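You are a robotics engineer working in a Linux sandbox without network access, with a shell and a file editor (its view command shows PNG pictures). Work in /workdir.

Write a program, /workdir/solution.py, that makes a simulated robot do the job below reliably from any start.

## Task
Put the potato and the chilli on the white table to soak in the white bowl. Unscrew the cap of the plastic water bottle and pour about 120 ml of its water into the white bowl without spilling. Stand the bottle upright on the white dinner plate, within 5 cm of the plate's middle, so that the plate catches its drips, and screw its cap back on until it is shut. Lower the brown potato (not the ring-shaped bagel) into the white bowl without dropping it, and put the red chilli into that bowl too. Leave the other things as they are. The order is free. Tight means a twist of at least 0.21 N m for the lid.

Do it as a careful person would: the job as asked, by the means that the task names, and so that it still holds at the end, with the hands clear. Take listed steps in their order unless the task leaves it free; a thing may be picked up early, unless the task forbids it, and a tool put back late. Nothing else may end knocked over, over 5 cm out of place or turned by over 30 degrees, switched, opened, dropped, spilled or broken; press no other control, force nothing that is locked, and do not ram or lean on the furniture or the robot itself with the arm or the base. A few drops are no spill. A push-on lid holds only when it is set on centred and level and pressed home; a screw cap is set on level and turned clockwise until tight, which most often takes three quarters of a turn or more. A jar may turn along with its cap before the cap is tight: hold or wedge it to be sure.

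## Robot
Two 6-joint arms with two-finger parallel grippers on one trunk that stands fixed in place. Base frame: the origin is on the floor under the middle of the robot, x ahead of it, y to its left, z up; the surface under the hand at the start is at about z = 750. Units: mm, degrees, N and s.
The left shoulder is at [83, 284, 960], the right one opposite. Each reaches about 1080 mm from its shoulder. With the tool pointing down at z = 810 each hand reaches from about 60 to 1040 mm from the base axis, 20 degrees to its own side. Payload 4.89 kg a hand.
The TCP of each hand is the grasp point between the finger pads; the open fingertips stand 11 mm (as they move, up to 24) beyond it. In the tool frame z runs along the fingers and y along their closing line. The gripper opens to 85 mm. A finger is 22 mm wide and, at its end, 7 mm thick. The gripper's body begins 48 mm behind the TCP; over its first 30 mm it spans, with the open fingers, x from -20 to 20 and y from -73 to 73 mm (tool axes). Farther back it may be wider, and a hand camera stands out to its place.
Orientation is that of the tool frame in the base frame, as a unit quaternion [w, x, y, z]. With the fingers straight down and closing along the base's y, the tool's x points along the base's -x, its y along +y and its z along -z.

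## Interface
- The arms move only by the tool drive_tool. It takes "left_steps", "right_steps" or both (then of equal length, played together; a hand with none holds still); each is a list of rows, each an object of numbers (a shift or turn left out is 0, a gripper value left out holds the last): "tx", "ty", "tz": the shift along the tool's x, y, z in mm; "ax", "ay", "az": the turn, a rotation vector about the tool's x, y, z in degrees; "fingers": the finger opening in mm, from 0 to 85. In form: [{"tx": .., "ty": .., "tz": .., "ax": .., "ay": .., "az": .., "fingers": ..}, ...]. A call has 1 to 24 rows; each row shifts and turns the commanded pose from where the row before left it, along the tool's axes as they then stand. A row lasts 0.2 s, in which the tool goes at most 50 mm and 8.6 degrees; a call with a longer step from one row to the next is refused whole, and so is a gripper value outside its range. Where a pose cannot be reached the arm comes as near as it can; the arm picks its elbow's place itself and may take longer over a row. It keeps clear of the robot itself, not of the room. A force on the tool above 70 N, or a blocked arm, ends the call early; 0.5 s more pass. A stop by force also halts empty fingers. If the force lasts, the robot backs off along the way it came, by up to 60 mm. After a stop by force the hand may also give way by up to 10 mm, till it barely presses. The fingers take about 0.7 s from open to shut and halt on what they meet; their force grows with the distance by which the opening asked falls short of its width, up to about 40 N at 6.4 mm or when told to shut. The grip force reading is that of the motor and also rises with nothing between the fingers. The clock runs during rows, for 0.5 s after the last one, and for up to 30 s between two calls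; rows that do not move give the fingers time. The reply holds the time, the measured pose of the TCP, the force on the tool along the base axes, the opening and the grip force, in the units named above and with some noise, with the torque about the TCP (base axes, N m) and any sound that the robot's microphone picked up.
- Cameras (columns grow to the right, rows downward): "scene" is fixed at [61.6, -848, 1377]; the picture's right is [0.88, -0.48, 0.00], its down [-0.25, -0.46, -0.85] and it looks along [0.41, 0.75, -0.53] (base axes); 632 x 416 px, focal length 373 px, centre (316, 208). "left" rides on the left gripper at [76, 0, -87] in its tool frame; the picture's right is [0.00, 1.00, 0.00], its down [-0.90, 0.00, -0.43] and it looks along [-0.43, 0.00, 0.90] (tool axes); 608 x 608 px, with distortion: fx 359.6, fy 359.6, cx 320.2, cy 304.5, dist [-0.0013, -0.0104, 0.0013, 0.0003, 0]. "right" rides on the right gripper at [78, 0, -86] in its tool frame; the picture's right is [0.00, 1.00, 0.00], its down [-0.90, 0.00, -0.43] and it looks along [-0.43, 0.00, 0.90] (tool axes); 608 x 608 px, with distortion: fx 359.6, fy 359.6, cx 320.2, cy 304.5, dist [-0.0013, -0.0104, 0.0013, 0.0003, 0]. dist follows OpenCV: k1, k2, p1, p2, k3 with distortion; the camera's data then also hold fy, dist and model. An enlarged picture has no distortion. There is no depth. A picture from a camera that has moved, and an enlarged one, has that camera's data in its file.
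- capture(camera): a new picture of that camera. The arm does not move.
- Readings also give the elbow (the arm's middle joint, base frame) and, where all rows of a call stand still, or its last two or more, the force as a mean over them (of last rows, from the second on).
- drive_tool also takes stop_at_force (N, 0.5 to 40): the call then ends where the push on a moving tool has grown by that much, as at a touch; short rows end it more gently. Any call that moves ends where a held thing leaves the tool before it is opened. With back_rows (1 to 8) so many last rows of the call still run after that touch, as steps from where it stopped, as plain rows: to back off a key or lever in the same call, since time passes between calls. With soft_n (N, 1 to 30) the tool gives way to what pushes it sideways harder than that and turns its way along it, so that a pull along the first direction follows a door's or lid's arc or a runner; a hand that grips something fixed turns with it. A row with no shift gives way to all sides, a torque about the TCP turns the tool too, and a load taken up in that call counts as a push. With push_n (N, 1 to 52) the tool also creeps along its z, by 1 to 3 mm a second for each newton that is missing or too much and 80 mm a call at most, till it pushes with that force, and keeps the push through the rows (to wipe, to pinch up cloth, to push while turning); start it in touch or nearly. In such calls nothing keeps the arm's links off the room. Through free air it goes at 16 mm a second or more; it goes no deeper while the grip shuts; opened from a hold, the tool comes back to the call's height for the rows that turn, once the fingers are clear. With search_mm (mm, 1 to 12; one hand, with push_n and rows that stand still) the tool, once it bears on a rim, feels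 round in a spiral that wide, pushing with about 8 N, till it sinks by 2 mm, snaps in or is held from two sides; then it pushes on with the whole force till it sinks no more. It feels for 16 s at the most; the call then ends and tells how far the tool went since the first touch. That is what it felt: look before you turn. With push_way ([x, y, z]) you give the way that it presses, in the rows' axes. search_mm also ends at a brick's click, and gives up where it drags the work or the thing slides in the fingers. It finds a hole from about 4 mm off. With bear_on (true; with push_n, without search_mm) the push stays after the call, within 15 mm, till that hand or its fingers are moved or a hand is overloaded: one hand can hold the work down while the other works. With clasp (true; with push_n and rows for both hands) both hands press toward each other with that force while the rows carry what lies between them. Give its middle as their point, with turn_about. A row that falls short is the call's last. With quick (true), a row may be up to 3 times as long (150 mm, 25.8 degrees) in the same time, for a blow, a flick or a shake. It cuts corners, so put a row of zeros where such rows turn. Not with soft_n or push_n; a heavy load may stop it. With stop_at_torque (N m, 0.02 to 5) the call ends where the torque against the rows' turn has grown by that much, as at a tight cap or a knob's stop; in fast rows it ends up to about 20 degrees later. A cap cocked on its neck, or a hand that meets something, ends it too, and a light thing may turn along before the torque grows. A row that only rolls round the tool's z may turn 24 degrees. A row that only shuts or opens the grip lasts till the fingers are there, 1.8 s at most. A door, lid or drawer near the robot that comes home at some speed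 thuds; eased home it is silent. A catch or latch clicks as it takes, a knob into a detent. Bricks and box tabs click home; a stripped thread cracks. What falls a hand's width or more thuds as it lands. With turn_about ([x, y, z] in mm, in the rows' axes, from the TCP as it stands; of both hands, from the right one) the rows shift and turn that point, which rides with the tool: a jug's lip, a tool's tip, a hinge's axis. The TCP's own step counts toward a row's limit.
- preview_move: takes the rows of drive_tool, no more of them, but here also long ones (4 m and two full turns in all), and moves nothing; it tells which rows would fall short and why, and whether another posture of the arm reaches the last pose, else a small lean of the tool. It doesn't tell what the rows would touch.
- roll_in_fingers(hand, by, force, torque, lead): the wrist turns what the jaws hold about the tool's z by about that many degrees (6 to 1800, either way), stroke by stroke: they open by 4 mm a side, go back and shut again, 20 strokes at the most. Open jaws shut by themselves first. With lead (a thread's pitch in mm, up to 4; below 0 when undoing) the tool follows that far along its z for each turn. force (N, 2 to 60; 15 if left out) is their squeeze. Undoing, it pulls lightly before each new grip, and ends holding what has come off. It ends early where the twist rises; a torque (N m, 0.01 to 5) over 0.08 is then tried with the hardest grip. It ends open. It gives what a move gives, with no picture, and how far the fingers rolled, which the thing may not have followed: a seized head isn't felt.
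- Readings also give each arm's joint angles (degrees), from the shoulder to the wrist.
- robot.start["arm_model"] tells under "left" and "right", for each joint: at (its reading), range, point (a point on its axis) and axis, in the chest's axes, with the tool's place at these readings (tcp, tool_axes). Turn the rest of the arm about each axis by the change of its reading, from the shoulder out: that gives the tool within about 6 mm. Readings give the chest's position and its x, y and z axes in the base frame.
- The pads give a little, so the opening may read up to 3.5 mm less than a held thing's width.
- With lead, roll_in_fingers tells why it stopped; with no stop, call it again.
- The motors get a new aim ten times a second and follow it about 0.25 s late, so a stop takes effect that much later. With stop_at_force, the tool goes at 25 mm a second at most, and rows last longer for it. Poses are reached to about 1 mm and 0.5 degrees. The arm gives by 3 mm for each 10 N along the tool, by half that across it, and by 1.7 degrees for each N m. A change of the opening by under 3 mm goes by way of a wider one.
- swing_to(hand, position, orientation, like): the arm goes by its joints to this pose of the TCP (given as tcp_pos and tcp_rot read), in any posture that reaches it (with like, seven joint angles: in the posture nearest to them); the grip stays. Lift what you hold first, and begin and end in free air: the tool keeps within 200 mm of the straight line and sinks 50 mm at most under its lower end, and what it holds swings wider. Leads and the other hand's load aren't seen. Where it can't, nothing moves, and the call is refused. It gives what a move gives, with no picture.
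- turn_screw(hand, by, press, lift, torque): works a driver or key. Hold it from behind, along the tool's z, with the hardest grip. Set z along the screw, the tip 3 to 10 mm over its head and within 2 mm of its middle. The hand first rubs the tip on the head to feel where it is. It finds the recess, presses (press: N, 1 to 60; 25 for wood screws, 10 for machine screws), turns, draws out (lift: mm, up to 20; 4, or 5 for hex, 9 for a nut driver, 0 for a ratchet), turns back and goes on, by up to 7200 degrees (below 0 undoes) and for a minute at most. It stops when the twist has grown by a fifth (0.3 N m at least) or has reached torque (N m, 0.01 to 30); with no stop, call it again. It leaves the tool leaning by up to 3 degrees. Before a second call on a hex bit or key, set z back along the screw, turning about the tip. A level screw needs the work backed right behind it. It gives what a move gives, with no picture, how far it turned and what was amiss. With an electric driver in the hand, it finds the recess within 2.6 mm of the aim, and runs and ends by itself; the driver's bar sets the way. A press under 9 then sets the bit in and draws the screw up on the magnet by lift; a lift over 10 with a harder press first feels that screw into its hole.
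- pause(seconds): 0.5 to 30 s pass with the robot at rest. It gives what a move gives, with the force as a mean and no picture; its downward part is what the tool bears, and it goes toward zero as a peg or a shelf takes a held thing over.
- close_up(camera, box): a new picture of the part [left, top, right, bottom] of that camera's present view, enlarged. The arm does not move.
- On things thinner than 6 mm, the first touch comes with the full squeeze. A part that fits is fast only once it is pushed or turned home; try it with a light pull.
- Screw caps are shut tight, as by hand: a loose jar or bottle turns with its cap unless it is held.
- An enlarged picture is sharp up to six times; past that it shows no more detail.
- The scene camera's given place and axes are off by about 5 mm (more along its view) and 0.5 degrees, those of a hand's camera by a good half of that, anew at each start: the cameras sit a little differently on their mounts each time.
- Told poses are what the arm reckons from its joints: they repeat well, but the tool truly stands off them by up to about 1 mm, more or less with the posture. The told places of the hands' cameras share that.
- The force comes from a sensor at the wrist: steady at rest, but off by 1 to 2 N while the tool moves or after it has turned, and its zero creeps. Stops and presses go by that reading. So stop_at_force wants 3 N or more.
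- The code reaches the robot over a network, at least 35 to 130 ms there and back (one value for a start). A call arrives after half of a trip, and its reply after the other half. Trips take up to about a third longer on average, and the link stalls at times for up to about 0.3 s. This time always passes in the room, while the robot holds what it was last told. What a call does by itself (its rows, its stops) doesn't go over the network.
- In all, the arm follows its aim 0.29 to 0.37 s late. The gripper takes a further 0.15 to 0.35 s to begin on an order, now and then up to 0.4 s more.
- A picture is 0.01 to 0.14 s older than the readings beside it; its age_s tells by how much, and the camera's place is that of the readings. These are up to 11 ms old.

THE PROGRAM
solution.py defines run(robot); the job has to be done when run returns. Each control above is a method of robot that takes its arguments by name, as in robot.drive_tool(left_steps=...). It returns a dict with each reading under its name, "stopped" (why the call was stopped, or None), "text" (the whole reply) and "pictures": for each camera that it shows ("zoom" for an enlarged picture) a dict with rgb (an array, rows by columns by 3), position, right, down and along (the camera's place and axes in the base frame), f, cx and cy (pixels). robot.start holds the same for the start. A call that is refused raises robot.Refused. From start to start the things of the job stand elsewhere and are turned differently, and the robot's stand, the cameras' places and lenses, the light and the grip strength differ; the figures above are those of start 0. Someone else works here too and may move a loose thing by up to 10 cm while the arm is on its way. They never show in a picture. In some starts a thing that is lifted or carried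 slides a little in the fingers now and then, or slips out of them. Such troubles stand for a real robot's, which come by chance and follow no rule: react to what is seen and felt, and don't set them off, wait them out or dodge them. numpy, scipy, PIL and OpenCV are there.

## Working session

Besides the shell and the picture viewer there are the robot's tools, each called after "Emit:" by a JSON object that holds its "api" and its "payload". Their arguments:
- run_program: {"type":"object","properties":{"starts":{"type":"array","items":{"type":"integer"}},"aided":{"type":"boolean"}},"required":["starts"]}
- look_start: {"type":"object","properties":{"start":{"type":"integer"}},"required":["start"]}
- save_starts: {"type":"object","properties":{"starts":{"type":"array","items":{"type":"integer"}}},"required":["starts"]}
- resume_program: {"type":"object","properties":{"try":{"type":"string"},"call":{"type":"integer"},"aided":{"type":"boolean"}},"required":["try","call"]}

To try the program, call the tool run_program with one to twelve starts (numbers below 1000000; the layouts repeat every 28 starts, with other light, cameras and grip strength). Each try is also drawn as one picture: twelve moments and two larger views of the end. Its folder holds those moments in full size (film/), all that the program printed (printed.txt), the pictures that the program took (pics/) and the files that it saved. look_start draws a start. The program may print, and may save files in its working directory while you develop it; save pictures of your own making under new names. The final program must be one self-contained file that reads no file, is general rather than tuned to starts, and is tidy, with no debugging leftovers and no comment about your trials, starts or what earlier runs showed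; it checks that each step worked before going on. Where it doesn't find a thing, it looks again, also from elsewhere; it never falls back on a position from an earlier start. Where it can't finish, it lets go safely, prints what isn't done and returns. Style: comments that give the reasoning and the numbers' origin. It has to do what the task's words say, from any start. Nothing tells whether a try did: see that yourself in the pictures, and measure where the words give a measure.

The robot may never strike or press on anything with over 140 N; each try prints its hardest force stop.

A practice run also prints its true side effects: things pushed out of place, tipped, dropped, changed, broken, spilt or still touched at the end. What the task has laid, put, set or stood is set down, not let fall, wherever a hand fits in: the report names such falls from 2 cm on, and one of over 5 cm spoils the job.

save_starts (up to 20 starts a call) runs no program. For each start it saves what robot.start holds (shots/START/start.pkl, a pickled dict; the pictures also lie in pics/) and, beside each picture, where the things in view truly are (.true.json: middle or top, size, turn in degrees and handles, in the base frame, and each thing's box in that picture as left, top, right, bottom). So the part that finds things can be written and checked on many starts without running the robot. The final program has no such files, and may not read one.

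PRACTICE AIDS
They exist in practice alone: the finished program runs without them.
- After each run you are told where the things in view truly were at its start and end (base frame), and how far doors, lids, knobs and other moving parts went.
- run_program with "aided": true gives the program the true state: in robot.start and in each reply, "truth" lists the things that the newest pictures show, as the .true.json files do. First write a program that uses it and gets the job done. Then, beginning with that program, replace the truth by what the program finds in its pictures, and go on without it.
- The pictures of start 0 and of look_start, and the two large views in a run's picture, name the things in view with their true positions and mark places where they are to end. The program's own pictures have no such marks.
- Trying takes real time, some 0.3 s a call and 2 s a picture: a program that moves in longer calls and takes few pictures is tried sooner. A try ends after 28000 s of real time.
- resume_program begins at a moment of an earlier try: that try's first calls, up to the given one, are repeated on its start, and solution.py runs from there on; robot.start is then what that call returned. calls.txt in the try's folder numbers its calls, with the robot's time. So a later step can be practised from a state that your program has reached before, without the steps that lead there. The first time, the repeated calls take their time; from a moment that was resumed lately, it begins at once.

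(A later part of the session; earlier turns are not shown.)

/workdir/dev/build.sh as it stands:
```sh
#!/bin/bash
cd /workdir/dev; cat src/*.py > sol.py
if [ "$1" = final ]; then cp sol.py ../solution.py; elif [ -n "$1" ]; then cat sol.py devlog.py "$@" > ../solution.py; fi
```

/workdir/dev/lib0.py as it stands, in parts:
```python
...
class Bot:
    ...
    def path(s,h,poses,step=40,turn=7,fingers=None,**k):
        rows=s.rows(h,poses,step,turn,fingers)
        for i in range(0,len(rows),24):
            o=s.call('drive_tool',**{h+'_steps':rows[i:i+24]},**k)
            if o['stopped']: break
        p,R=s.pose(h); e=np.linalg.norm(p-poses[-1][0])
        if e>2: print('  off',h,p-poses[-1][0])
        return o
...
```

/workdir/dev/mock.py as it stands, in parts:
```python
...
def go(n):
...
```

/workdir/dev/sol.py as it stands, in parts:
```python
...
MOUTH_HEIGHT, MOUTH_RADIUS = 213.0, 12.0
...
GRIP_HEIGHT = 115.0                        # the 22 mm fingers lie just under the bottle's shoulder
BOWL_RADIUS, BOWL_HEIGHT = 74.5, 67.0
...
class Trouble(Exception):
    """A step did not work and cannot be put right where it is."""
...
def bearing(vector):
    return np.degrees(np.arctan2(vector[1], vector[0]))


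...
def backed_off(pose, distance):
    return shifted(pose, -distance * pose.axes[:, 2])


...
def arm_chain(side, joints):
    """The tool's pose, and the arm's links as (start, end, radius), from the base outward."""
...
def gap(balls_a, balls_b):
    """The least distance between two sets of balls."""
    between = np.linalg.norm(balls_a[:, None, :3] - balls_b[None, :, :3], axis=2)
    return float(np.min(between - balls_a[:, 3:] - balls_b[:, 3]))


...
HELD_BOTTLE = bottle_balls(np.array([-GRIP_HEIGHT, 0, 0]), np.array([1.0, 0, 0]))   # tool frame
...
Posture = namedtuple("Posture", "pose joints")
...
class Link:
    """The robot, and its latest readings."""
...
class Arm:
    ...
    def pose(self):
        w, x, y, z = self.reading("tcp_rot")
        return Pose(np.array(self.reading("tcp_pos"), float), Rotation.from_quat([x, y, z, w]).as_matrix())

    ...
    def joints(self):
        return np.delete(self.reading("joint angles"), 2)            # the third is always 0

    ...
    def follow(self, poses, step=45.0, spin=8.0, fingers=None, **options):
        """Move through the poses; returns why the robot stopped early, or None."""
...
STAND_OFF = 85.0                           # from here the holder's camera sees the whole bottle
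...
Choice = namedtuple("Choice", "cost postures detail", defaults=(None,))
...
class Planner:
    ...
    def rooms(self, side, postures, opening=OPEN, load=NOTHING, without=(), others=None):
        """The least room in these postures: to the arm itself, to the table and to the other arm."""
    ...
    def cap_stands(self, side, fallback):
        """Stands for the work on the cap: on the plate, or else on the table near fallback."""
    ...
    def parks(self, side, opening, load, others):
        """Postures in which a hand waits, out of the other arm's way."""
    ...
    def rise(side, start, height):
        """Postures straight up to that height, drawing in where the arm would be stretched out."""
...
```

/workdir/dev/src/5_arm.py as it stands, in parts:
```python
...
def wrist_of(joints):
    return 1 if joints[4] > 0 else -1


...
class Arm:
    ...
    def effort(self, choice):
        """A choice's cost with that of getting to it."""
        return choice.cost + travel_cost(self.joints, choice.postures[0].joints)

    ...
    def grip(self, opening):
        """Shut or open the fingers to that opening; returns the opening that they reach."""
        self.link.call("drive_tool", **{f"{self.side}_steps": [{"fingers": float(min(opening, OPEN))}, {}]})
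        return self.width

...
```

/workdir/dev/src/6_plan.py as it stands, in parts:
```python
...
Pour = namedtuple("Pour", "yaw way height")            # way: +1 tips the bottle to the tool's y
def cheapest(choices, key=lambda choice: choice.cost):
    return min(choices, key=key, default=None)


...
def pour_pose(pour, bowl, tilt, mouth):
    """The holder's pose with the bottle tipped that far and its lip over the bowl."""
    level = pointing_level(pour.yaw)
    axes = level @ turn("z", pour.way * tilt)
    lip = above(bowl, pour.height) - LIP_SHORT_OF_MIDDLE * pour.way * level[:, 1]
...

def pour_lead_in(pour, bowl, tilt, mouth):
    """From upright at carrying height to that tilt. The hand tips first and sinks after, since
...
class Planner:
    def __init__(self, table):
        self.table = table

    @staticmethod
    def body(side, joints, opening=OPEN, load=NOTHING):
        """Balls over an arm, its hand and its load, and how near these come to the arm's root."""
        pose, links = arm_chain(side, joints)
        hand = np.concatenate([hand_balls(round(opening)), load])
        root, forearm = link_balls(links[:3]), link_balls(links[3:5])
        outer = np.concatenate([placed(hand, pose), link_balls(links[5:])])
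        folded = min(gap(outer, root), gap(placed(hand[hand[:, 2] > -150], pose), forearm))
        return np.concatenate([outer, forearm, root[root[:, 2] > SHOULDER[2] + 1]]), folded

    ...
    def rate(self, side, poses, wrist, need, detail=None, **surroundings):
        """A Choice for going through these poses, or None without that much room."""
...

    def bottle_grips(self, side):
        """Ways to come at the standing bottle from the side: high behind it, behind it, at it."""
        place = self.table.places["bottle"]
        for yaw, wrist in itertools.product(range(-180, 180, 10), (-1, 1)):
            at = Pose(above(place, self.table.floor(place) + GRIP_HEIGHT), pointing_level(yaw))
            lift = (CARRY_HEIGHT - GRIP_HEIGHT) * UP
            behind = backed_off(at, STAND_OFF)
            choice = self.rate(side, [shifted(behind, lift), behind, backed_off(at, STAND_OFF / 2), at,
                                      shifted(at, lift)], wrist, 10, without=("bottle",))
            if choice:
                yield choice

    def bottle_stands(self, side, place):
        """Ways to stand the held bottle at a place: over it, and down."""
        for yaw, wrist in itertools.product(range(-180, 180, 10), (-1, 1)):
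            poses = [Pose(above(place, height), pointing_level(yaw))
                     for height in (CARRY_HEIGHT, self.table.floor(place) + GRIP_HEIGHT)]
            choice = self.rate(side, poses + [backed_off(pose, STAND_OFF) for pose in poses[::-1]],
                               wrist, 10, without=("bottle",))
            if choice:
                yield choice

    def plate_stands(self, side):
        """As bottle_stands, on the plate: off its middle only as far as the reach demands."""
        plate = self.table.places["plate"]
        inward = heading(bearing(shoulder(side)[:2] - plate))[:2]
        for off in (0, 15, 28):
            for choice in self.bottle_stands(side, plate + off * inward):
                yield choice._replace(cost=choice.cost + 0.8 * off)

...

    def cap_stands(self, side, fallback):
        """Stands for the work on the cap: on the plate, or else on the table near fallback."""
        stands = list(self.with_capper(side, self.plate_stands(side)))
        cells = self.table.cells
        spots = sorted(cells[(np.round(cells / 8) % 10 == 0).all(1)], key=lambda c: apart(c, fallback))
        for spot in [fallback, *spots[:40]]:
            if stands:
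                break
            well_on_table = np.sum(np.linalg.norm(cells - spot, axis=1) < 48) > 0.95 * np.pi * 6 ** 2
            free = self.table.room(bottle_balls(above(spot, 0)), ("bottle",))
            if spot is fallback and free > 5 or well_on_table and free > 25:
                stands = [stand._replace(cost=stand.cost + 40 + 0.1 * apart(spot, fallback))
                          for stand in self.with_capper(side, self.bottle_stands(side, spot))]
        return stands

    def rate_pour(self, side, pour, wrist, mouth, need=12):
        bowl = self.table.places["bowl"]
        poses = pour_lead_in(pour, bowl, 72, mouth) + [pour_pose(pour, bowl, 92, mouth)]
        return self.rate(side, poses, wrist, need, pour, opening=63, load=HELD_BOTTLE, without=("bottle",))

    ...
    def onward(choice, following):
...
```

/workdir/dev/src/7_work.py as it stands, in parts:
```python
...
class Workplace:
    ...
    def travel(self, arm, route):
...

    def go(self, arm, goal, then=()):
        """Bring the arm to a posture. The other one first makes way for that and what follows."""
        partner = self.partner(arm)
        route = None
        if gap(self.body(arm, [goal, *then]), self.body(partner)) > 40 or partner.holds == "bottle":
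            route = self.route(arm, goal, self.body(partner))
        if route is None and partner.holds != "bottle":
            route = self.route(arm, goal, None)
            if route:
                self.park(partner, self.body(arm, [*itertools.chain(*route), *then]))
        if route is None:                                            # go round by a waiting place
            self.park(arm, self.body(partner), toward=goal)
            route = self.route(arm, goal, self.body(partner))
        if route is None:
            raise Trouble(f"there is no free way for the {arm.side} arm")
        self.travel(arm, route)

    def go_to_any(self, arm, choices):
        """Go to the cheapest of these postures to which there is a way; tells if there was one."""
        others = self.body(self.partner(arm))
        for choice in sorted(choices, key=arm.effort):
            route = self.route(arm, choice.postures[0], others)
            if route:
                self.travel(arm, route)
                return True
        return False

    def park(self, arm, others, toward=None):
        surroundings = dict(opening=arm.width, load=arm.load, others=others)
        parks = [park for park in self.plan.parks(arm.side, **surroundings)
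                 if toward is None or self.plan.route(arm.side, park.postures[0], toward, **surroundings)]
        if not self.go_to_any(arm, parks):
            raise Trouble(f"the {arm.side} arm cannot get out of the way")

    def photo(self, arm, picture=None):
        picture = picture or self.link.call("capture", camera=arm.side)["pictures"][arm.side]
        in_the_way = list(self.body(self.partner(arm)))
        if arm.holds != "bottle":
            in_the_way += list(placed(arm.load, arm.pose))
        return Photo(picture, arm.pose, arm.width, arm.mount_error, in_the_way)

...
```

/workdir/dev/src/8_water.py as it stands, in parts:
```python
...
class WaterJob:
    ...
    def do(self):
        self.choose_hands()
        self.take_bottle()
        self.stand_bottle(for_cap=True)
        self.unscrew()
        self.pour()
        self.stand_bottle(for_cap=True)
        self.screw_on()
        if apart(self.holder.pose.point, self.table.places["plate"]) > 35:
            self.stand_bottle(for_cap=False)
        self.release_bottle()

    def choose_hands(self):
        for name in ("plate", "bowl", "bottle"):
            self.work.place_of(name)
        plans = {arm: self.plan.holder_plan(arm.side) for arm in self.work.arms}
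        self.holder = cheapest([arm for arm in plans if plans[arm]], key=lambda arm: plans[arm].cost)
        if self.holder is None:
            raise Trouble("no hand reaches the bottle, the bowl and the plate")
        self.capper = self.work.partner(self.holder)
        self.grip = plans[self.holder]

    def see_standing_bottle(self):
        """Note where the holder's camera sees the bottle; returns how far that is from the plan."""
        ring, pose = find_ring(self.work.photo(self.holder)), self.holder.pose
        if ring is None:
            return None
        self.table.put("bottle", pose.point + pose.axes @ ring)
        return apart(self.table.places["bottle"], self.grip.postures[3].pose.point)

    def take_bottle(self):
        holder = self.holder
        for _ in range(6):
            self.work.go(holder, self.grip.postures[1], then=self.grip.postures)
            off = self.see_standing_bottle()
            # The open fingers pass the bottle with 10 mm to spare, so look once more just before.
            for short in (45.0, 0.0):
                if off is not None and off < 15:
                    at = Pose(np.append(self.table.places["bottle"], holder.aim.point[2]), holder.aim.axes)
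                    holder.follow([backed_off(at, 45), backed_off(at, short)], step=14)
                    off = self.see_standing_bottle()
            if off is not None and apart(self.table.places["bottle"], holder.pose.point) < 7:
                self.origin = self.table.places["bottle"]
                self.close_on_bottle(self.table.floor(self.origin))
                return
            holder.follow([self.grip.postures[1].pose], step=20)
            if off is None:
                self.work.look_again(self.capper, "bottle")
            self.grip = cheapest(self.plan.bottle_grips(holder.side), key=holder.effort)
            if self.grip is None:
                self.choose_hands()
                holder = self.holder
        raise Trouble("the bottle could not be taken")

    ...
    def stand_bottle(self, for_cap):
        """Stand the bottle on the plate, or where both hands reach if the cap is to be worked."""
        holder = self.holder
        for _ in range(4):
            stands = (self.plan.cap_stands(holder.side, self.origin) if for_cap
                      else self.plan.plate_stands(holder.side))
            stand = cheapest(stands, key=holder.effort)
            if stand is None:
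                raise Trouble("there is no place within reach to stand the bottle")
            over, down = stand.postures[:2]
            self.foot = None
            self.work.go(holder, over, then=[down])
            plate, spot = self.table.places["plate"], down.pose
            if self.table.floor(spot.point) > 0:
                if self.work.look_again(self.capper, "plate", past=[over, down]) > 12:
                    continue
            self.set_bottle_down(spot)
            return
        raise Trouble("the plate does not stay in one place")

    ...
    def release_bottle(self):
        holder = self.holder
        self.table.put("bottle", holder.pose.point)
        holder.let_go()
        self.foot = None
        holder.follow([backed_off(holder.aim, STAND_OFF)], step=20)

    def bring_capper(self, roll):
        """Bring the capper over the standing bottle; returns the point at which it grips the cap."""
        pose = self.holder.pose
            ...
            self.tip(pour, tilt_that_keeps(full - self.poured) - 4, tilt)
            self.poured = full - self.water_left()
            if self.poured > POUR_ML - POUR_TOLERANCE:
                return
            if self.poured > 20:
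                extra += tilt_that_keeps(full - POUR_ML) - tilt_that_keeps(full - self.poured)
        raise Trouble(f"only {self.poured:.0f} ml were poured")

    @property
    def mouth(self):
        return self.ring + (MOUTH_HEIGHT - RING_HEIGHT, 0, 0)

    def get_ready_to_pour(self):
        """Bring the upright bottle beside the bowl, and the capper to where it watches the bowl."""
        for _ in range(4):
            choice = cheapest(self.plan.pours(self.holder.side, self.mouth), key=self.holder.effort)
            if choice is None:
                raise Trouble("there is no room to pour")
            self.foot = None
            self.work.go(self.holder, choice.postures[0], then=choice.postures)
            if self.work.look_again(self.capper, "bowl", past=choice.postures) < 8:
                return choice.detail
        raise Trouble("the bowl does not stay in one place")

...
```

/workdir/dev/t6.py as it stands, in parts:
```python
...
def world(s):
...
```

```bash
cd /workdir/dev; cat > /tmp/d.py <<'E'
import sys; sys.path.insert(0,'/workdir/dev')
from t6 import *
t=world(2); P=S.Planner(t)
for st in sorted(P.cap_stands('left',t.places['bottle']),key=lambda c:c.cost)[:12]:
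    p=st.postures[2]; print(round(st.cost),S.bearing(p.pose.axes[:,2]).round(),p.joints.round(),[ (None if r is None else P.rooms('left',r).round()) for r in (P.rise('left',p,h) for h in (300,400,480))])
st=min((s for s in P.cap_stands('left',t.places['bottle']) if s.postures[0].joints[4]<0),key=lambda c:c.cost)
up=P.rise('left',st.postures[2],400)
for pk in list(P.parks('left',85,S.NOTHING,None))[4:7]:
    print(pk.postures[0].joints)
    for j in np.linspace(up[-1].joints,pk.postures[0].joints,9): print('  ',j.round(),S.arm_chain('left',j)[0].point.round(),P.rooms('left',[S.Posture(None,j)]).round())
E
python /tmp/d.py
```

```text
7 -40.0 [ 42.  45.  92.  47. -92.   0.] [array([121.,  56.,  inf]), array([121.,  56.,  inf]), array([121.,  56.,  inf])]
9 -30.0 [  48.   47.   88.   45. -108.    0.] [array([101.,  56.,  inf]), array([101.,  56.,  inf]), array([101.,  56.,  inf])]
9 -50.0 [ 37.  44.  94.  48. -77.   0.] [array([141.,  56.,  inf]), array([141.,  56.,  inf]), array([141.,  56.,  inf])]
10 -20.0 [  53.   51.   80.   41. -123.    0.] [array([75., 44., inf]), array([75., 44., inf]), array([75., 44., inf])]
10 -60.0 [ 31.  45.  92.  47. -61.   0.] [array([157.,  56.,  inf]), array([157.,  56.,  inf]), array([157.,  56.,  inf])]
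20 -40.0 [ 42.  44.  95.  49. -92.   0.] [array([122.,  67.,  inf]), array([122.,  67.,  inf]), array([122.,  67.,  inf])]
21 -30.0 [  48.   46.   91.   46. -108.    0.] [array([101.,  66.,  inf]), array([101.,  66.,  inf]), array([101.,  66.,  inf])]
22 -50.0 [ 36.  43.  97.  50. -76.   0.] [array([141.,  67.,  inf]), array([141.,  67.,  inf]), array([141.,  67.,  inf])]
22 -20.0 [  53.   49.   83.   43. -123.    0.] [array([75., 43., inf]), array([75., 43., inf]), array([75., 43., inf])]
22 -60.0 [ 31.  44.  95.  49. -61.   0.] [array([158.,  59.,  inf]), array([158.,  59.,  inf]), array([158.,  59.,  inf])]
24 -10.0 [  57.   56.   70.   35. -137.    0.] [array([45., 23., inf]), array([45., 23., inf]), array([45., 23., inf])]
30 -40.0 [ 42.  42.  98.  50. -92.   0.] [array([122.,  77.,  inf]), array([122.,  77.,  inf]), array([122.,  77.,  inf])]
[-66.  -27.9 109.6  81.8  90.  -24.8]
   [ 42.  26.  78.  14. -92.   0.] [ 573. -216. 1150.] [121.  84.  inf]
   [ 29.  19.  82.  22. -70.  -3.] [ 626. -141. 1233.] [149.  84.  inf]
   [ 15.  12.  86.  31. -47.  -6.] [ 637.  -49. 1294.] [170.  84.  inf]
   [  2.   6.  90.  39. -24.  -9.] [ 619.   48. 1317.] [183.  84.  inf]
   [-12.  -1.  94.  48.  -1. -12.] [ 586.  146. 1299.] [188.  84.  inf]
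   [-25.  -8.  98.  56.  22. -16.] [ 547.  253. 1252.] [184.  84.  inf]
   [-39. -14. 102.  65.  44. -19.] [ 497.  378. 1196.] [171.  84.  inf]
   [-52. -21. 106.  73.  67. -22.] [ 418.  512. 1156.] [151.  84.  inf]
   [-66. -28. 110.  82.  90. -25.] [ 300.  630. 1150.] [117.  84.  inf]
[-66.  -23.3  88.9  65.7  90.  -24.8]
   [ 42.  26.  78.  14. -92.   0.] [ 573. -216. 1150.] [121.  84.  inf]
   [ 29.  20.  79.  20. -70.  -3.] [ 631. -144. 1246.] [149.  84.  inf]
   [ 15.  14.  81.  27. -47.  -6.] [ 648.  -52. 1320.] [170.  84.  inf]
   [  2.   7.  82.  33. -24.  -9.] [ 633.   47. 1357.] [183.  84.  inf]
   [-12.   1.  83.  40.  -1. -12.] [ 601.  149. 1354.] [188.  84.  inf]
   [-25.  -5.  85.  46.  22. -16.] [ 561.  260. 1323.] [184.  84.  inf]
   [-39. -11.  86.  53.  44. -19.] [ 506.  386. 1283.] [171.  84.  inf]
   [-52. -17.  88.  59.  67. -22.] [ 423.  518. 1259.] [151.  84.  inf]
   [-66. -23.  89.  66.  90. -25.] [ 300.  630. 1270.] [113.  84.  inf]
[ -6.6 -15.6 102.3  86.7  90.  -19.6]
   [ 42.  26.  78.  14. -92.   0.] [ 573. -216. 1150.] [121.  84.  inf]
   [ 36.  21.  81.  23. -70.  -2.] [ 556. -215. 1225.] [149.  84.  inf]
   [ 30.  15.  84.  32. -47.  -5.] [ 516. -192. 1281.] [170.  84.  inf]
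   [ 24.  10.  87.  41. -24.  -7.] [ 465. -150. 1300.] [183.  84.  inf]
   [ 18.   5.  90.  50.  -1. -10.] [ 423.  -92. 1281.] [188.  84.  inf]
   [ 12.  -0.  93.  59.  22. -12.] [ 402.  -18. 1235.] [184.  84.  inf]
   [  6.  -5.  96.  68.  44. -15.] [ 409.   77. 1182.] [171.  84.  inf]
   [ -0. -10.  99.  78.  67. -17.] [ 431.  195. 1148.] [151.  84.  inf]
   [ -7. -16. 102.  87.  90. -20.] [ 450.  330. 1150.] [121.  84.  inf]
```

```bash
cd /workdir/dev; python - <<'E'
p='src/6_plan.py'; s=open(p).read()
s=s.replace("def bottle_grips(self, side):","def bottle_grips(self, side, wrist):")
s=s.replace("for yaw, wrist in itertools.product(range(-180, 180, 10), (-1, 1)):","for yaw in range(-180, 180, 10):")
s=s.replace("def bottle_stands(self, side, place):","def bottle_stands(self, side, wrist, place):")
s=s.replace("def plate_stands(self, side):","def plate_stands(self, side, wrist):")
s=s.replace("self.bottle_stands(side, ","self.bottle_stands(side, wrist, ")
s=s.replace("self.plate_stands(side)","self.plate_stands(side, wrist)")
s=s.replace("def cap_stands(self, side, fallback):","def cap_stands(self, side, wrist, fallback):")
a=s.index("    def rate_pour"); b=s.index("    @staticmethod\n    def onward")
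s=s[:a]+'''    def pours(self, side, wrist, mouth):
        """Ways to pour, each with the lip as low as the hand's room allows."""
        bowl = self.table.places["bowl"]
        for yaw, way in itertools.product(range(-180, 180, 15), (-1, 1)):
            for over_rim in (50, 60, 75, 90):
                pour = Pour(yaw, way, BOWL_HEIGHT + over_rim)
                poses = pour_lead_in(pour, bowl, 69, mouth) + [pour_pose(pour, bowl, 92, mouth)]
                choice = self.rate(side, poses, wrist, 12, pour, opening=63, load=HELD_BOTTLE,
                                   without=("bottle",))
                if choice:
                    yield choice._replace(cost=0.5 * choice.cost + over_rim - 50)
                    break

    def holder_plan(self, side, wrist):
        """The cheapest grip on the bottle for that hand, with all that follows counted in.

        The wrist stays bent the same way throughout, since turning it over would tip the bottle.
        """
        grips = list(self.bottle_grips(side, wrist))
        if not (grips and any(self.plate_stands(side, wrist))):
            return None
        pours = list(self.pours(side, wrist, np.array([MOUTH_HEIGHT - GRIP_HEIGHT, 0, 0])))
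        stands = pours and [stand._replace(cost=stand.cost + self.onward(stand, pours))
                            for stand in self.cap_stands(side, wrist, self.table.places["bottle"])]
        if not stands:
            return None
        return cheapest(grip._replace(cost=grip.cost + self.onward(grip, stands)) for grip in grips)

'''+s[b:]
open(p,'w').write(s)

p='src/5_arm.py'; s=open(p).read()
s=s.replace('''    @property
    def posture(self):''','''    @property
    def wrist(self):
        return wrist_of(self.joints)

    @property
    def posture(self):''')
open(p,'w').write(s)

p='src/8_water.py'; s=open(p).read()
a=s.index("        plans = {arm:"); b=s.index("    def see_standing_bottle")
s=s[:a]+'''        plans = [(arm, self.plan.holder_plan(arm.side, wrist)) for arm in self.work.arms for wrist in (-1, 1)]
        plans = [(arm, grip) for arm, grip in plans if grip]
        if not plans:
            raise Trouble("no hand reaches the bottle, the bowl and the plate")
        self.holder, self.grip = min(plans, key=lambda plan: plan[1].cost + 0.2 * plan[0].effort(plan[1]))
        self.capper = self.work.partner(self.holder)

'''+s[b:]
s=s.replace('''            self.grip = cheapest(self.plan.bottle_grips(holder.side), key=holder.effort)
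            if self.grip is None:
                self.choose_hands()
                holder = self.holder
''','')
s=s.replace('''        holder = self.holder
        for _ in range(6):
            self.work.go(holder, self.grip''','''        for _ in range(6):
            self.choose_hands()
            holder = self.holder
            self.work.go(holder, self.grip''').replace("        self.choose_hands()\n        self.take_bottle()","        self.take_bottle()")
s=s.replace("cap_stands(holder.side, ","cap_stands(holder.side, holder.wrist, ").replace("plate_stands(holder.side)","plate_stands(holder.side, holder.wrist)")
s=s.replace("choice = cheapest(self.plan.pours(self.holder.side, self.mouth), key=self.holder.effort)","choice = cheapest(self.plan.pours(self.holder.side, self.holder.wrist, self.mouth),\n                              key=self.holder.effort)")
open(p,'w').write(s)

p='src/7_work.py'; s=open(p).read()
a=s.index("    def go(self"); b=s.index("    def go_to_any")
s=s[:a]+'''    def go(self, arm, goal, then=()):
        """Bring the arm to a posture. The other one first makes way for that and what follows."""
        partner = self.partner(arm)
        fixed = partner.holds == "bottle"
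        for detour in (False, True):
            if detour:                                               # go round by a waiting place
                self.park(arm, self.body(partner), goal if fixed else None)
            route = None
            if fixed or gap(self.body(arm, [goal, *then]), self.body(partner)) > 40:
                route = self.route(arm, goal, self.body(partner))
            if not (route or fixed):
                route = self.route(arm, goal, None)
                if route and not self.park(partner, self.body(arm, [*itertools.chain(*route), *then])):
                    route = None
            if route:
                self.travel(arm, route)
                return
        raise Trouble(f"there is no free way for the {arm.side} arm")

'''+s[b:]
s=s.replace('''        if not self.go_to_any(arm, parks):
            raise Trouble(f"the {arm.side} arm cannot get out of the way")
''','''        return self.go_to_any(arm, parks)
''').replace('''    def park(self, arm, others, toward=None):
''','''    def park(self, arm, others, toward=None):
        """Go to a waiting place clear of the others (balls), with a way on toward a posture."""
''')
open(p,'w').write(s)
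E
./build.sh; export OMP_NUM_THREADS=1; (timeout 560 python mock.py "range(0,28,2)" > /tmp/a0.txt 2>&1 &  timeout 560 python mock.py "range(1,28,2)" > /tmp/a1.txt 2>&1; wait); cat /tmp/a0.txt /tmp/a1.txt | sort -n | cut -c1-250
```

```text
 0 right t=158 cpu 11 | t=188 cpu 15 | t=220 cpu 20 swings 0 gap 33 
 1 left t=143 cpu 15 | t=177 cpu 20 | t=211 cpu 25 swings 0 gap 30 
 2 left t=147 cpu 10 | t=185 cpu 20 | t=218 cpu 22 swings 2 gap 48 
 3 left t=151 cpu 12 | t=179 cpu 15 | t=202 cpu 17 swings 0 gap 29 
 4 left t=146 cpu 12 | t=182 cpu 27 | t=211 cpu 29 swings 2 gap 48 
 5 left t=150 cpu 12 | t=180 cpu 16 | t=204 cpu 18 swings 0 gap 30 
 6 left t=158 cpu 9 | t=193 cpu 16 | t=218 cpu 17 swings 2 gap 47 
 7 left t=152 cpu 9 | t=189 cpu 16 | t=217 cpu 18 swings 2 gap 48 
 8 right t=154 cpu 9 | t=187 cpu 16 | t=214 cpu 19 swings 0 gap 30 
 9 left t=167 cpu 11 | t=204 cpu 16 | t=229 cpu 18 swings 2 gap 35 
10 left t=152 cpu 11 | t=189 cpu 17 | t=220 cpu 21 swings 2 gap 47 
11 left t=150 cpu 11 | t=185 cpu 15 | t=209 cpu 17 swings 2 gap 48 
12 right t=169 cpu 7 | t=201 cpu 10 | t=225 cpu 12 swings 2 gap 34 
13 right t=160 cpu 12 | t=193 cpu 17 | t=220 cpu 20 swings 2 gap 37 
14 left t=149 cpu 10 | t=183 cpu 16 | t=208 cpu 17 swings 2 gap 45 
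15 right t=153 cpu 12 | t=185 cpu 17 | t=213 cpu 19 swings 0 gap 29 
16 left t=150 cpu 8 | t=185 cpu 14 | t=218 cpu 16 swings 2 gap 44 
17 left t=157 cpu 9 | t=194 cpu 15 | t=225 cpu 19 swings 2 gap 42 
18 left t=151 cpu 10 | t=191 cpu 17 | t=223 cpu 20 swings 2 gap 48 
19 left t=149 cpu 10 | t=184 cpu 22 | t=215 cpu 25 swings 2 gap 48 
20 left t=151 cpu 11 | t=188 cpu 18 | t=216 cpu 20 swings 2 gap 48 
21 right t=158 cpu 9 | t=188 cpu 12 | t=211 cpu 14 swings 2 gap 33 
22 right t=158 cpu 9 | t=189 cpu 18 | t=214 cpu 20 swings 2 gap 35 
23 left t=152 cpu 9 | t=190 cpu 17 | t=222 cpu 19 swings 2 gap 48 
24 left t=149 cpu 12 | t=186 cpu 19 | t=216 cpu 21 swings 2 gap 48 
25 left t=153 cpu 9 FAIL Trouble('there is no free way for the right arm') go>do>lay>go swings 1 gap 47 
26 left t=149 cpu 9 | t=187 cpu 16 | t=218 cpu 18 swings 2 gap 48 
27 left t=150 cpu 11 | t=187 cpu 20 | t=219 cpu 23 swings 2 gap 45 
```

```bash
cd /workdir/dev; cat > devlog.py <<'E'


# ======== development logging (not part of the final program)
import time as _time, pickle as _pickle, traceback as _tb, functools as _ft
np.set_printoptions(precision=1, suppress=True, linewidth=200)
_L = dict(n=0, depth=0, t0=_time.time(), photos={}, truth={}, lines=[])
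def _log(*a):
    with open('log.txt', 'a') as f: print(' ' * _L['depth'] + ' '.join(map(str, a)), file=f)
def _short(x):
    if isinstance(x, Sighting): return f'{x.place} {x.score:.2f}'
    if isinstance(x, Choice): return f'Choice({x.cost:.0f} {_short(x.postures[-1].pose)} {x.detail})'
    if isinstance(x, Posture): return _short(x.pose)
    if isinstance(x, Pose): return f'{x.point} z{np.round(x.axes[:,2]*100).astype(int)} y{bearing(x.axes[:,1]):.0f}'
    if isinstance(x, Arm): return x.side
    if isinstance(x, (float, np.floating)): return f'{x:.1f}'
    if isinstance(x, np.ndarray): return str(x) if x.size < 7 else '.'
    if isinstance(x, tuple) and len(x) < 4: return '(' + ', '.join(map(_short, x)) + ')'
    if x is None or isinstance(x, (bool, int, str, np.bool_)): return str(x)
    return '.'
_call = Link.call
def _logged(self, control, **k):
    r = _call(self, control, **k); _L['n'] += 1; R = self.readings
    h = k.get('hand') or k.get('camera') or ('left' if 'left_steps' in k else 'right' if 'right_steps' in k else _L.get('h', 'left')); _L['h'] = h
    rows = k.get(h + '_steps') or []
    opt = {a: b for a, b in k.items() if not a.endswith('steps') and a not in ('hand', 'camera', 'position', 'orientation', 'like')}
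    s = f"#{_L['n']} {control[:5]} {h[0]}{len(rows) or ''} t{R['clock']:.0f} w{_time.time()-_L['t0']:.0f}"
    if control != 'capture' and h != 'scene':
        s += f" p{np.array(R[h+'_tcp_pos'])} F{np.array(R[h+'_ft_force'])} g{R[h+'_grip_width']}/{R[h+'_finger_force']} {opt or ''}"
        if r.get('stopped'): s += ' STOP ' + r['stopped'][:150]
        if control == 'roll_in_fingers' or 'search_mm' in k: s += ' ' + str([l for l in r['text'].split('\n') if not l.startswith(('left', 'right', 'chest', 'clock', 'stopped'))])
        else: s += ''.join(' TXT ' + l for l in r['text'].split('\n') if l and not l.startswith(('left_', 'right_', 'chest', 'clock', 'stopped')))
    for t in r.get('truth') or []:
        if control == 'capture' and t['name'] in ('still water bottle', 'cereal bowl', 'dinner plate', 'potato', 'chilli', 'lid'):
            v = np.array([*t['centre'], t.get('tilt', 0)]); old = _L['truth'].get(t['name'])
            if old is None or abs(old - v).max() > 1.5: _L['truth'][t['name']] = v; s += f" [{t['name'].split()[-1]} {' '.join(f'{q:.0f}' for q in v)} y{t['yaw']:.0f}]"
    _log(s); return r
Link.call = _logged
def _wrap(f, name, enter):
    @_ft.wraps(f)
    def g(*a, **k):
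        if enter: _log('>', name, *[s for s in map(_short, a) if s != '.']); _L['depth'] += 1
        try: r = f(*a, **k)
        except Exception as e: _log('!!', name, repr(e)); raise
        finally: _L['depth'] -= enter
        if not enter or _short(r) not in ('None', '.'): _log('=', name, *([x for x in a if isinstance(x, str)] if not enter else []), _short(r))
        return r
    return g
for _n in ('mount_error', 'find_cap_top', 'find_neck', 'find_ring', 'find_water_level', 'find_held_cap', 'share_seen'):
    if _n in globals(): globals()[_n] = _wrap(globals()[_n], _n, False)
Workplace_locate = Workplace.locate
def _locate(self, name, *a, **k):
    r = Workplace_locate(self, name, *a, **k); _log('= locate', name, self.table.places[name] if r else None); return r
Workplace.locate = _locate
for _c in [c for c in list(globals().values()) if isinstance(c, type) and (c is Workplace or c.__name__.endswith(('Job', 'Hand')))]:
    for _n, _f in list(vars(_c).items()):
        if type(_f).__name__ == 'function' and _n not in ('__init__', 'partner', 'body', 'route', 'travel', 'photo', 'locate', 'place_of', 'load_at', 'go_to_any', 'see_held_bottle', 'survey_round'):
            setattr(_c, _n, _wrap(_f, _n, True))
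_photo = Workplace.photo
def _ph(self, arm, *a, **k):
    p = _photo(self, arm, *a, **k); _L['work'] = self
    _L['photos'][(_L['n'], arm.side)] = (tuple(p.pose), p.opening, arm.mount_error, np.array(p.in_the_way, np.float32)); return p
Workplace.photo = _ph
_run = run
def run(robot):
    _L['t0'] = _time.time()
    try: _run(robot)
    except Exception: print(_tb.format_exc()[-700:]); _log(_tb.format_exc())
    t = _L['work'].table
    _pickle.dump(dict(photos=_L['photos'], clutter=t.clutter.astype(np.float32), cells=t.cells.astype(np.float32)), open('meta.pkl', 'wb'))
    print(f"calls {_L['n']} wall {_time.time()-_L['t0']:.0f}", *[l.strip() for l in open('log.txt') if '= water_left' in l])
E
python - <<'E'
p='src/8_water.py'; s=open(p).read()
s=s.replace('''        holder.follow([backed_off(holder.aim, STAND_OFF)], step=20)

    def bring''','''        holder.follow([backed_off(holder.aim, STAND_OFF)], step=20)
        self.work.clear_hands()

    def bring''')
open(p,'w').write(s)
p='src/7_work.py'; s=open(p).read()
s=s.replace('''    def photo(self''','''    def clear_hands(self):
        """Bring both hands to waiting places, the upper one first."""
        for arm in sorted(self.arms, key=lambda arm: -arm.pose.point[2]):
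            self.park(arm, self.body(self.partner(arm)))

    def photo(self''')
open(p,'w').write(s)
E
./build.sh /dev/null; python mock.py "[25]"
```

```text
25 left t=162 cpu 10 | t=187 cpu 13 | t=218 cpu 16 swings 2 gap 47 
```

Emit:
{"api": "run_program", "payload": {"starts": [14,0,3,9], "aided": true}}

```text
start 14: the program ran to its end; ended at 293 s after 127 calls; force stops 0; side effects: none; picture: runs/007_start14/film.png
truly, at the start (base frame, mm): still water bottle middle [586.0, 6.0, 856.0], turned -92.0 degrees; cereal bowl middle [737.0, 4.0, 784.0], turned 59.0 degrees; dinner plate middle [644.0, -292.0, 762.0], turned 75.0 degrees; potato middle [881.0, 264.0, 774.0], turned 107.0 degrees; chilli middle [1024.0, 190.0, 759.0], turned -145.0 degrees; lid middle [586.0, 6.0, 960.0], turned -92.0 degrees; wide usb plug middle [746.0, 388.0, 753.0], turned -140.0 degrees
truly, at the end (base frame, mm): still water bottle middle [640.0, -291.0, 863.0], turned -133.0 degrees; cereal bowl middle [738.0, 5.0, 784.0], turned 58.0 degrees; dinner plate middle [644.0, -292.0, 762.0], turned 75.0 degrees; potato middle [747.0, -2.0, 784.0], turned 93.0 degrees; chilli middle [695.0, 0.0, 793.0], turned -116.0 degrees; lid middle [640.0, -291.0, 966.0], turned -74.0 degrees; banana middle [945.0, -58.0, 766.0]; raisin bagel middle [910.0, 143.0, 769.0]; takeout bowl middle [1019.0, -192.0, 785.0], turned 0.0 degrees
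truly, parts that move: clamp release lever turns from 0 (shut) to 20 (open) degrees: -0 at the start, -0 to -0 on the way, -0 at the end; laptop power button slides from 0 (shut) to 2 (open) mm: -0 at the start, -0 to -0 on the way, -0 at the end
calls 127 wall 987 = water_left 365.7 = water_left 268.6 = water_left 232.7

start 0: the program ran to its end; ended at 302 s after 134 calls; force stops 0; side effects: none; picture: runs/007_start0/film.png
truly, at the start (base frame, mm): still water bottle middle [357.0, 205.0, 856.0], turned -78.0 degrees; cereal bowl middle [453.0, 35.0, 784.0], turned -34.0 degrees; dinner plate middle [436.0, -365.0, 762.0], turned 175.0 degrees; potato middle [686.0, 133.0, 774.0], turned 163.0 degrees; chilli middle [1008.0, 22.0, 759.0], turned 137.0 degrees; lid middle [357.0, 205.0, 960.0], turned -78.0 degrees
truly, at the end (base frame, mm): still water bottle middle [432.0, -364.0, 863.0], turned -95.0 degrees; cereal bowl middle [453.0, 35.0, 784.0], turned -34.0 degrees; dinner plate middle [436.0, -365.0, 762.0], turned 175.0 degrees; potato middle [444.0, 28.0, 784.0], turned 87.0 degrees; chilli middle [480.0, 30.0, 789.0], turned 73.0 degrees; lid middle [432.0, -364.0, 966.0], turned -37.0 degrees; raisin bagel middle [810.0, 143.0, 769.0]; banana middle [845.0, -58.0, 766.0]
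truly, parts that move: laptop lid turns from 0 (shut) to 125 (open) degrees: 108.1 at the start, 108.1 to 108.1 on the way, 108.1 at the end
calls 134 wall 1006 = water_left 369.5 = water_left 273.9 = water_left 239.5

start 3: the program ran to its end; ended at 281 s after 124 calls; force stops 0; side effects: none; picture: runs/007_start3/film.png
truly, at the start (base frame, mm): still water bottle middle [271.0, 245.0, 856.0], turned 65.0 degrees; cereal bowl middle [407.0, 56.0, 784.0], turned -10.0 degrees; dinner plate middle [353.0, -229.0, 762.0], turned -4.0 degrees; potato middle [511.0, 268.0, 774.0], turned -60.0 degrees; chilli middle [791.0, 175.0, 759.0], turned 180.0 degrees; lid middle [271.0, 245.0, 960.0], turned 65.0 degrees; banana middle [695.0, -8.0, 766.0]; takeout bowl middle [769.0, -142.0, 785.0], turned 0.0 degrees; wide usb plug middle [496.0, 438.0, 753.0], turned -140.0 degrees
truly, at the end (base frame, mm): still water bottle middle [353.0, -229.0, 863.0], turned 66.0 degrees; cereal bowl middle [403.0, 54.0, 784.0], turned -9.0 degrees; dinner plate middle [353.0, -229.0, 762.0], turned -4.0 degrees; potato middle [396.0, 68.0, 784.0], turned -167.0 degrees; chilli middle [416.0, 35.0, 785.0], turned -147.0 degrees; lid middle [353.0, -229.0, 966.0], turned 124.0 degrees; raisin bagel middle [660.0, 193.0, 769.0]; banana middle [695.0, -8.0, 766.0]; wide usb plug middle [496.0, 438.0, 753.0], turned -140.0 degrees
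truly, parts that move: clamp jaw slides from -27 (shut) to 30 (open) mm: -0.8 at the start, -0.8 to -0.8 on the way, -0.8 at the end; clamp release lever turns from 0 (shut) to 20 (open) degrees: -0 at the start, -0 to -0 on the way, -0 at the end; laptop lid turns from 0 (shut) to 125 (open) degrees: 108.1 at the start, 108.1 to 108.1 on the way, 108.1 at the end
calls 124 wall 984 = water_left 364.9 = water_left 267.1 = water_left 232.7

start 9: the program ran to its end; ended at 264 s after 113 calls; force stops 0; side effects: cold water bottle is still touched; picture: runs/007_start9/film.png
truly, at the start (base frame, mm): still water bottle middle [735.0, -156.0, 856.0], turned -134.0 degrees; cereal bowl middle [810.0, 20.0, 784.0], turned 76.0 degrees; dinner plate middle [900.0, 297.0, 762.0], turned 90.0 degrees; potato middle [919.0, -279.0, 774.0], turned -91.0 degrees; chilli middle [419.0, 146.0, 759.0], turned -158.0 degrees; lid middle [735.0, -156.0, 960.0], turned -134.0 degrees; raisin bagel middle [590.0, -43.0, 769.0]; wide usb plug middle [754.0, -289.0, 753.0], turned 40.0 degrees; long usb cable middle [462.0, -370.0, 752.0]; banana middle [555.0, 158.0, 766.0]; cross screwdriver middle [690.0, -460.0, 765.0], turned -172.0 degrees; takeout bowl middle [481.0, 292.0, 785.0], turned 180.0 degrees
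truly, at the end (base frame, mm): still water bottle middle [902.0, 287.0, 972.0], turned -105.0 degrees; cereal bowl middle [810.0, 20.0, 784.0], turned 76.0 degrees; dinner plate middle [900.0, 297.0, 762.0], turned 90.0 degrees; potato middle [919.0, -279.0, 774.0], turned -91.0 degrees; chilli middle [419.0, 146.0, 759.0], turned -158.0 degrees; lid middle [902.0, 287.0, 1076.0], turned -45.0 degrees; banana middle [555.0, 158.0, 766.0]
truly, parts that move: laptop power button slides from 0 (shut) to 2 (open) mm: -0 at the start, -0 to -0 on the way, -0 at the end; laptop lid turns from 0 (shut) to 125 (open) degrees: 108.1 at the start, 108.1 to 108.1 on the way, 108.1 at the end
Traceback (most recent call last):
  File "solution.py", line 1804, in run
    try: _run(robot)
         ~~~~^^^^^^^
  File "solution.py", line 1736, in run
    WaterJob(work).do()
    ~~~~~~~~~~~~~~~~~^^
  File "solution.py", line 1780, in g
    try: r = f(*a, **k)
             ~^^^^^^^^^
  File "solution.py", line 1412, in do
    self.stand_bottle(for_cap=False)
    ~~~~~~~~~~~~~~~~~^^^^^^^^^^^^^^^
  File "solution.py", line 1780, in g
    try: r = f(*a, **k)
             ~^^^^^^^^^
  File "solution.py", line 1488, in stand_bottle
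    raise Trouble("the plate does not stay in one place")
<run_path>.Trouble: the plate does not stay in one place

calls 113 wall 934 = water_left 364.2 = water_left 270.9 = water_left 230.4
```

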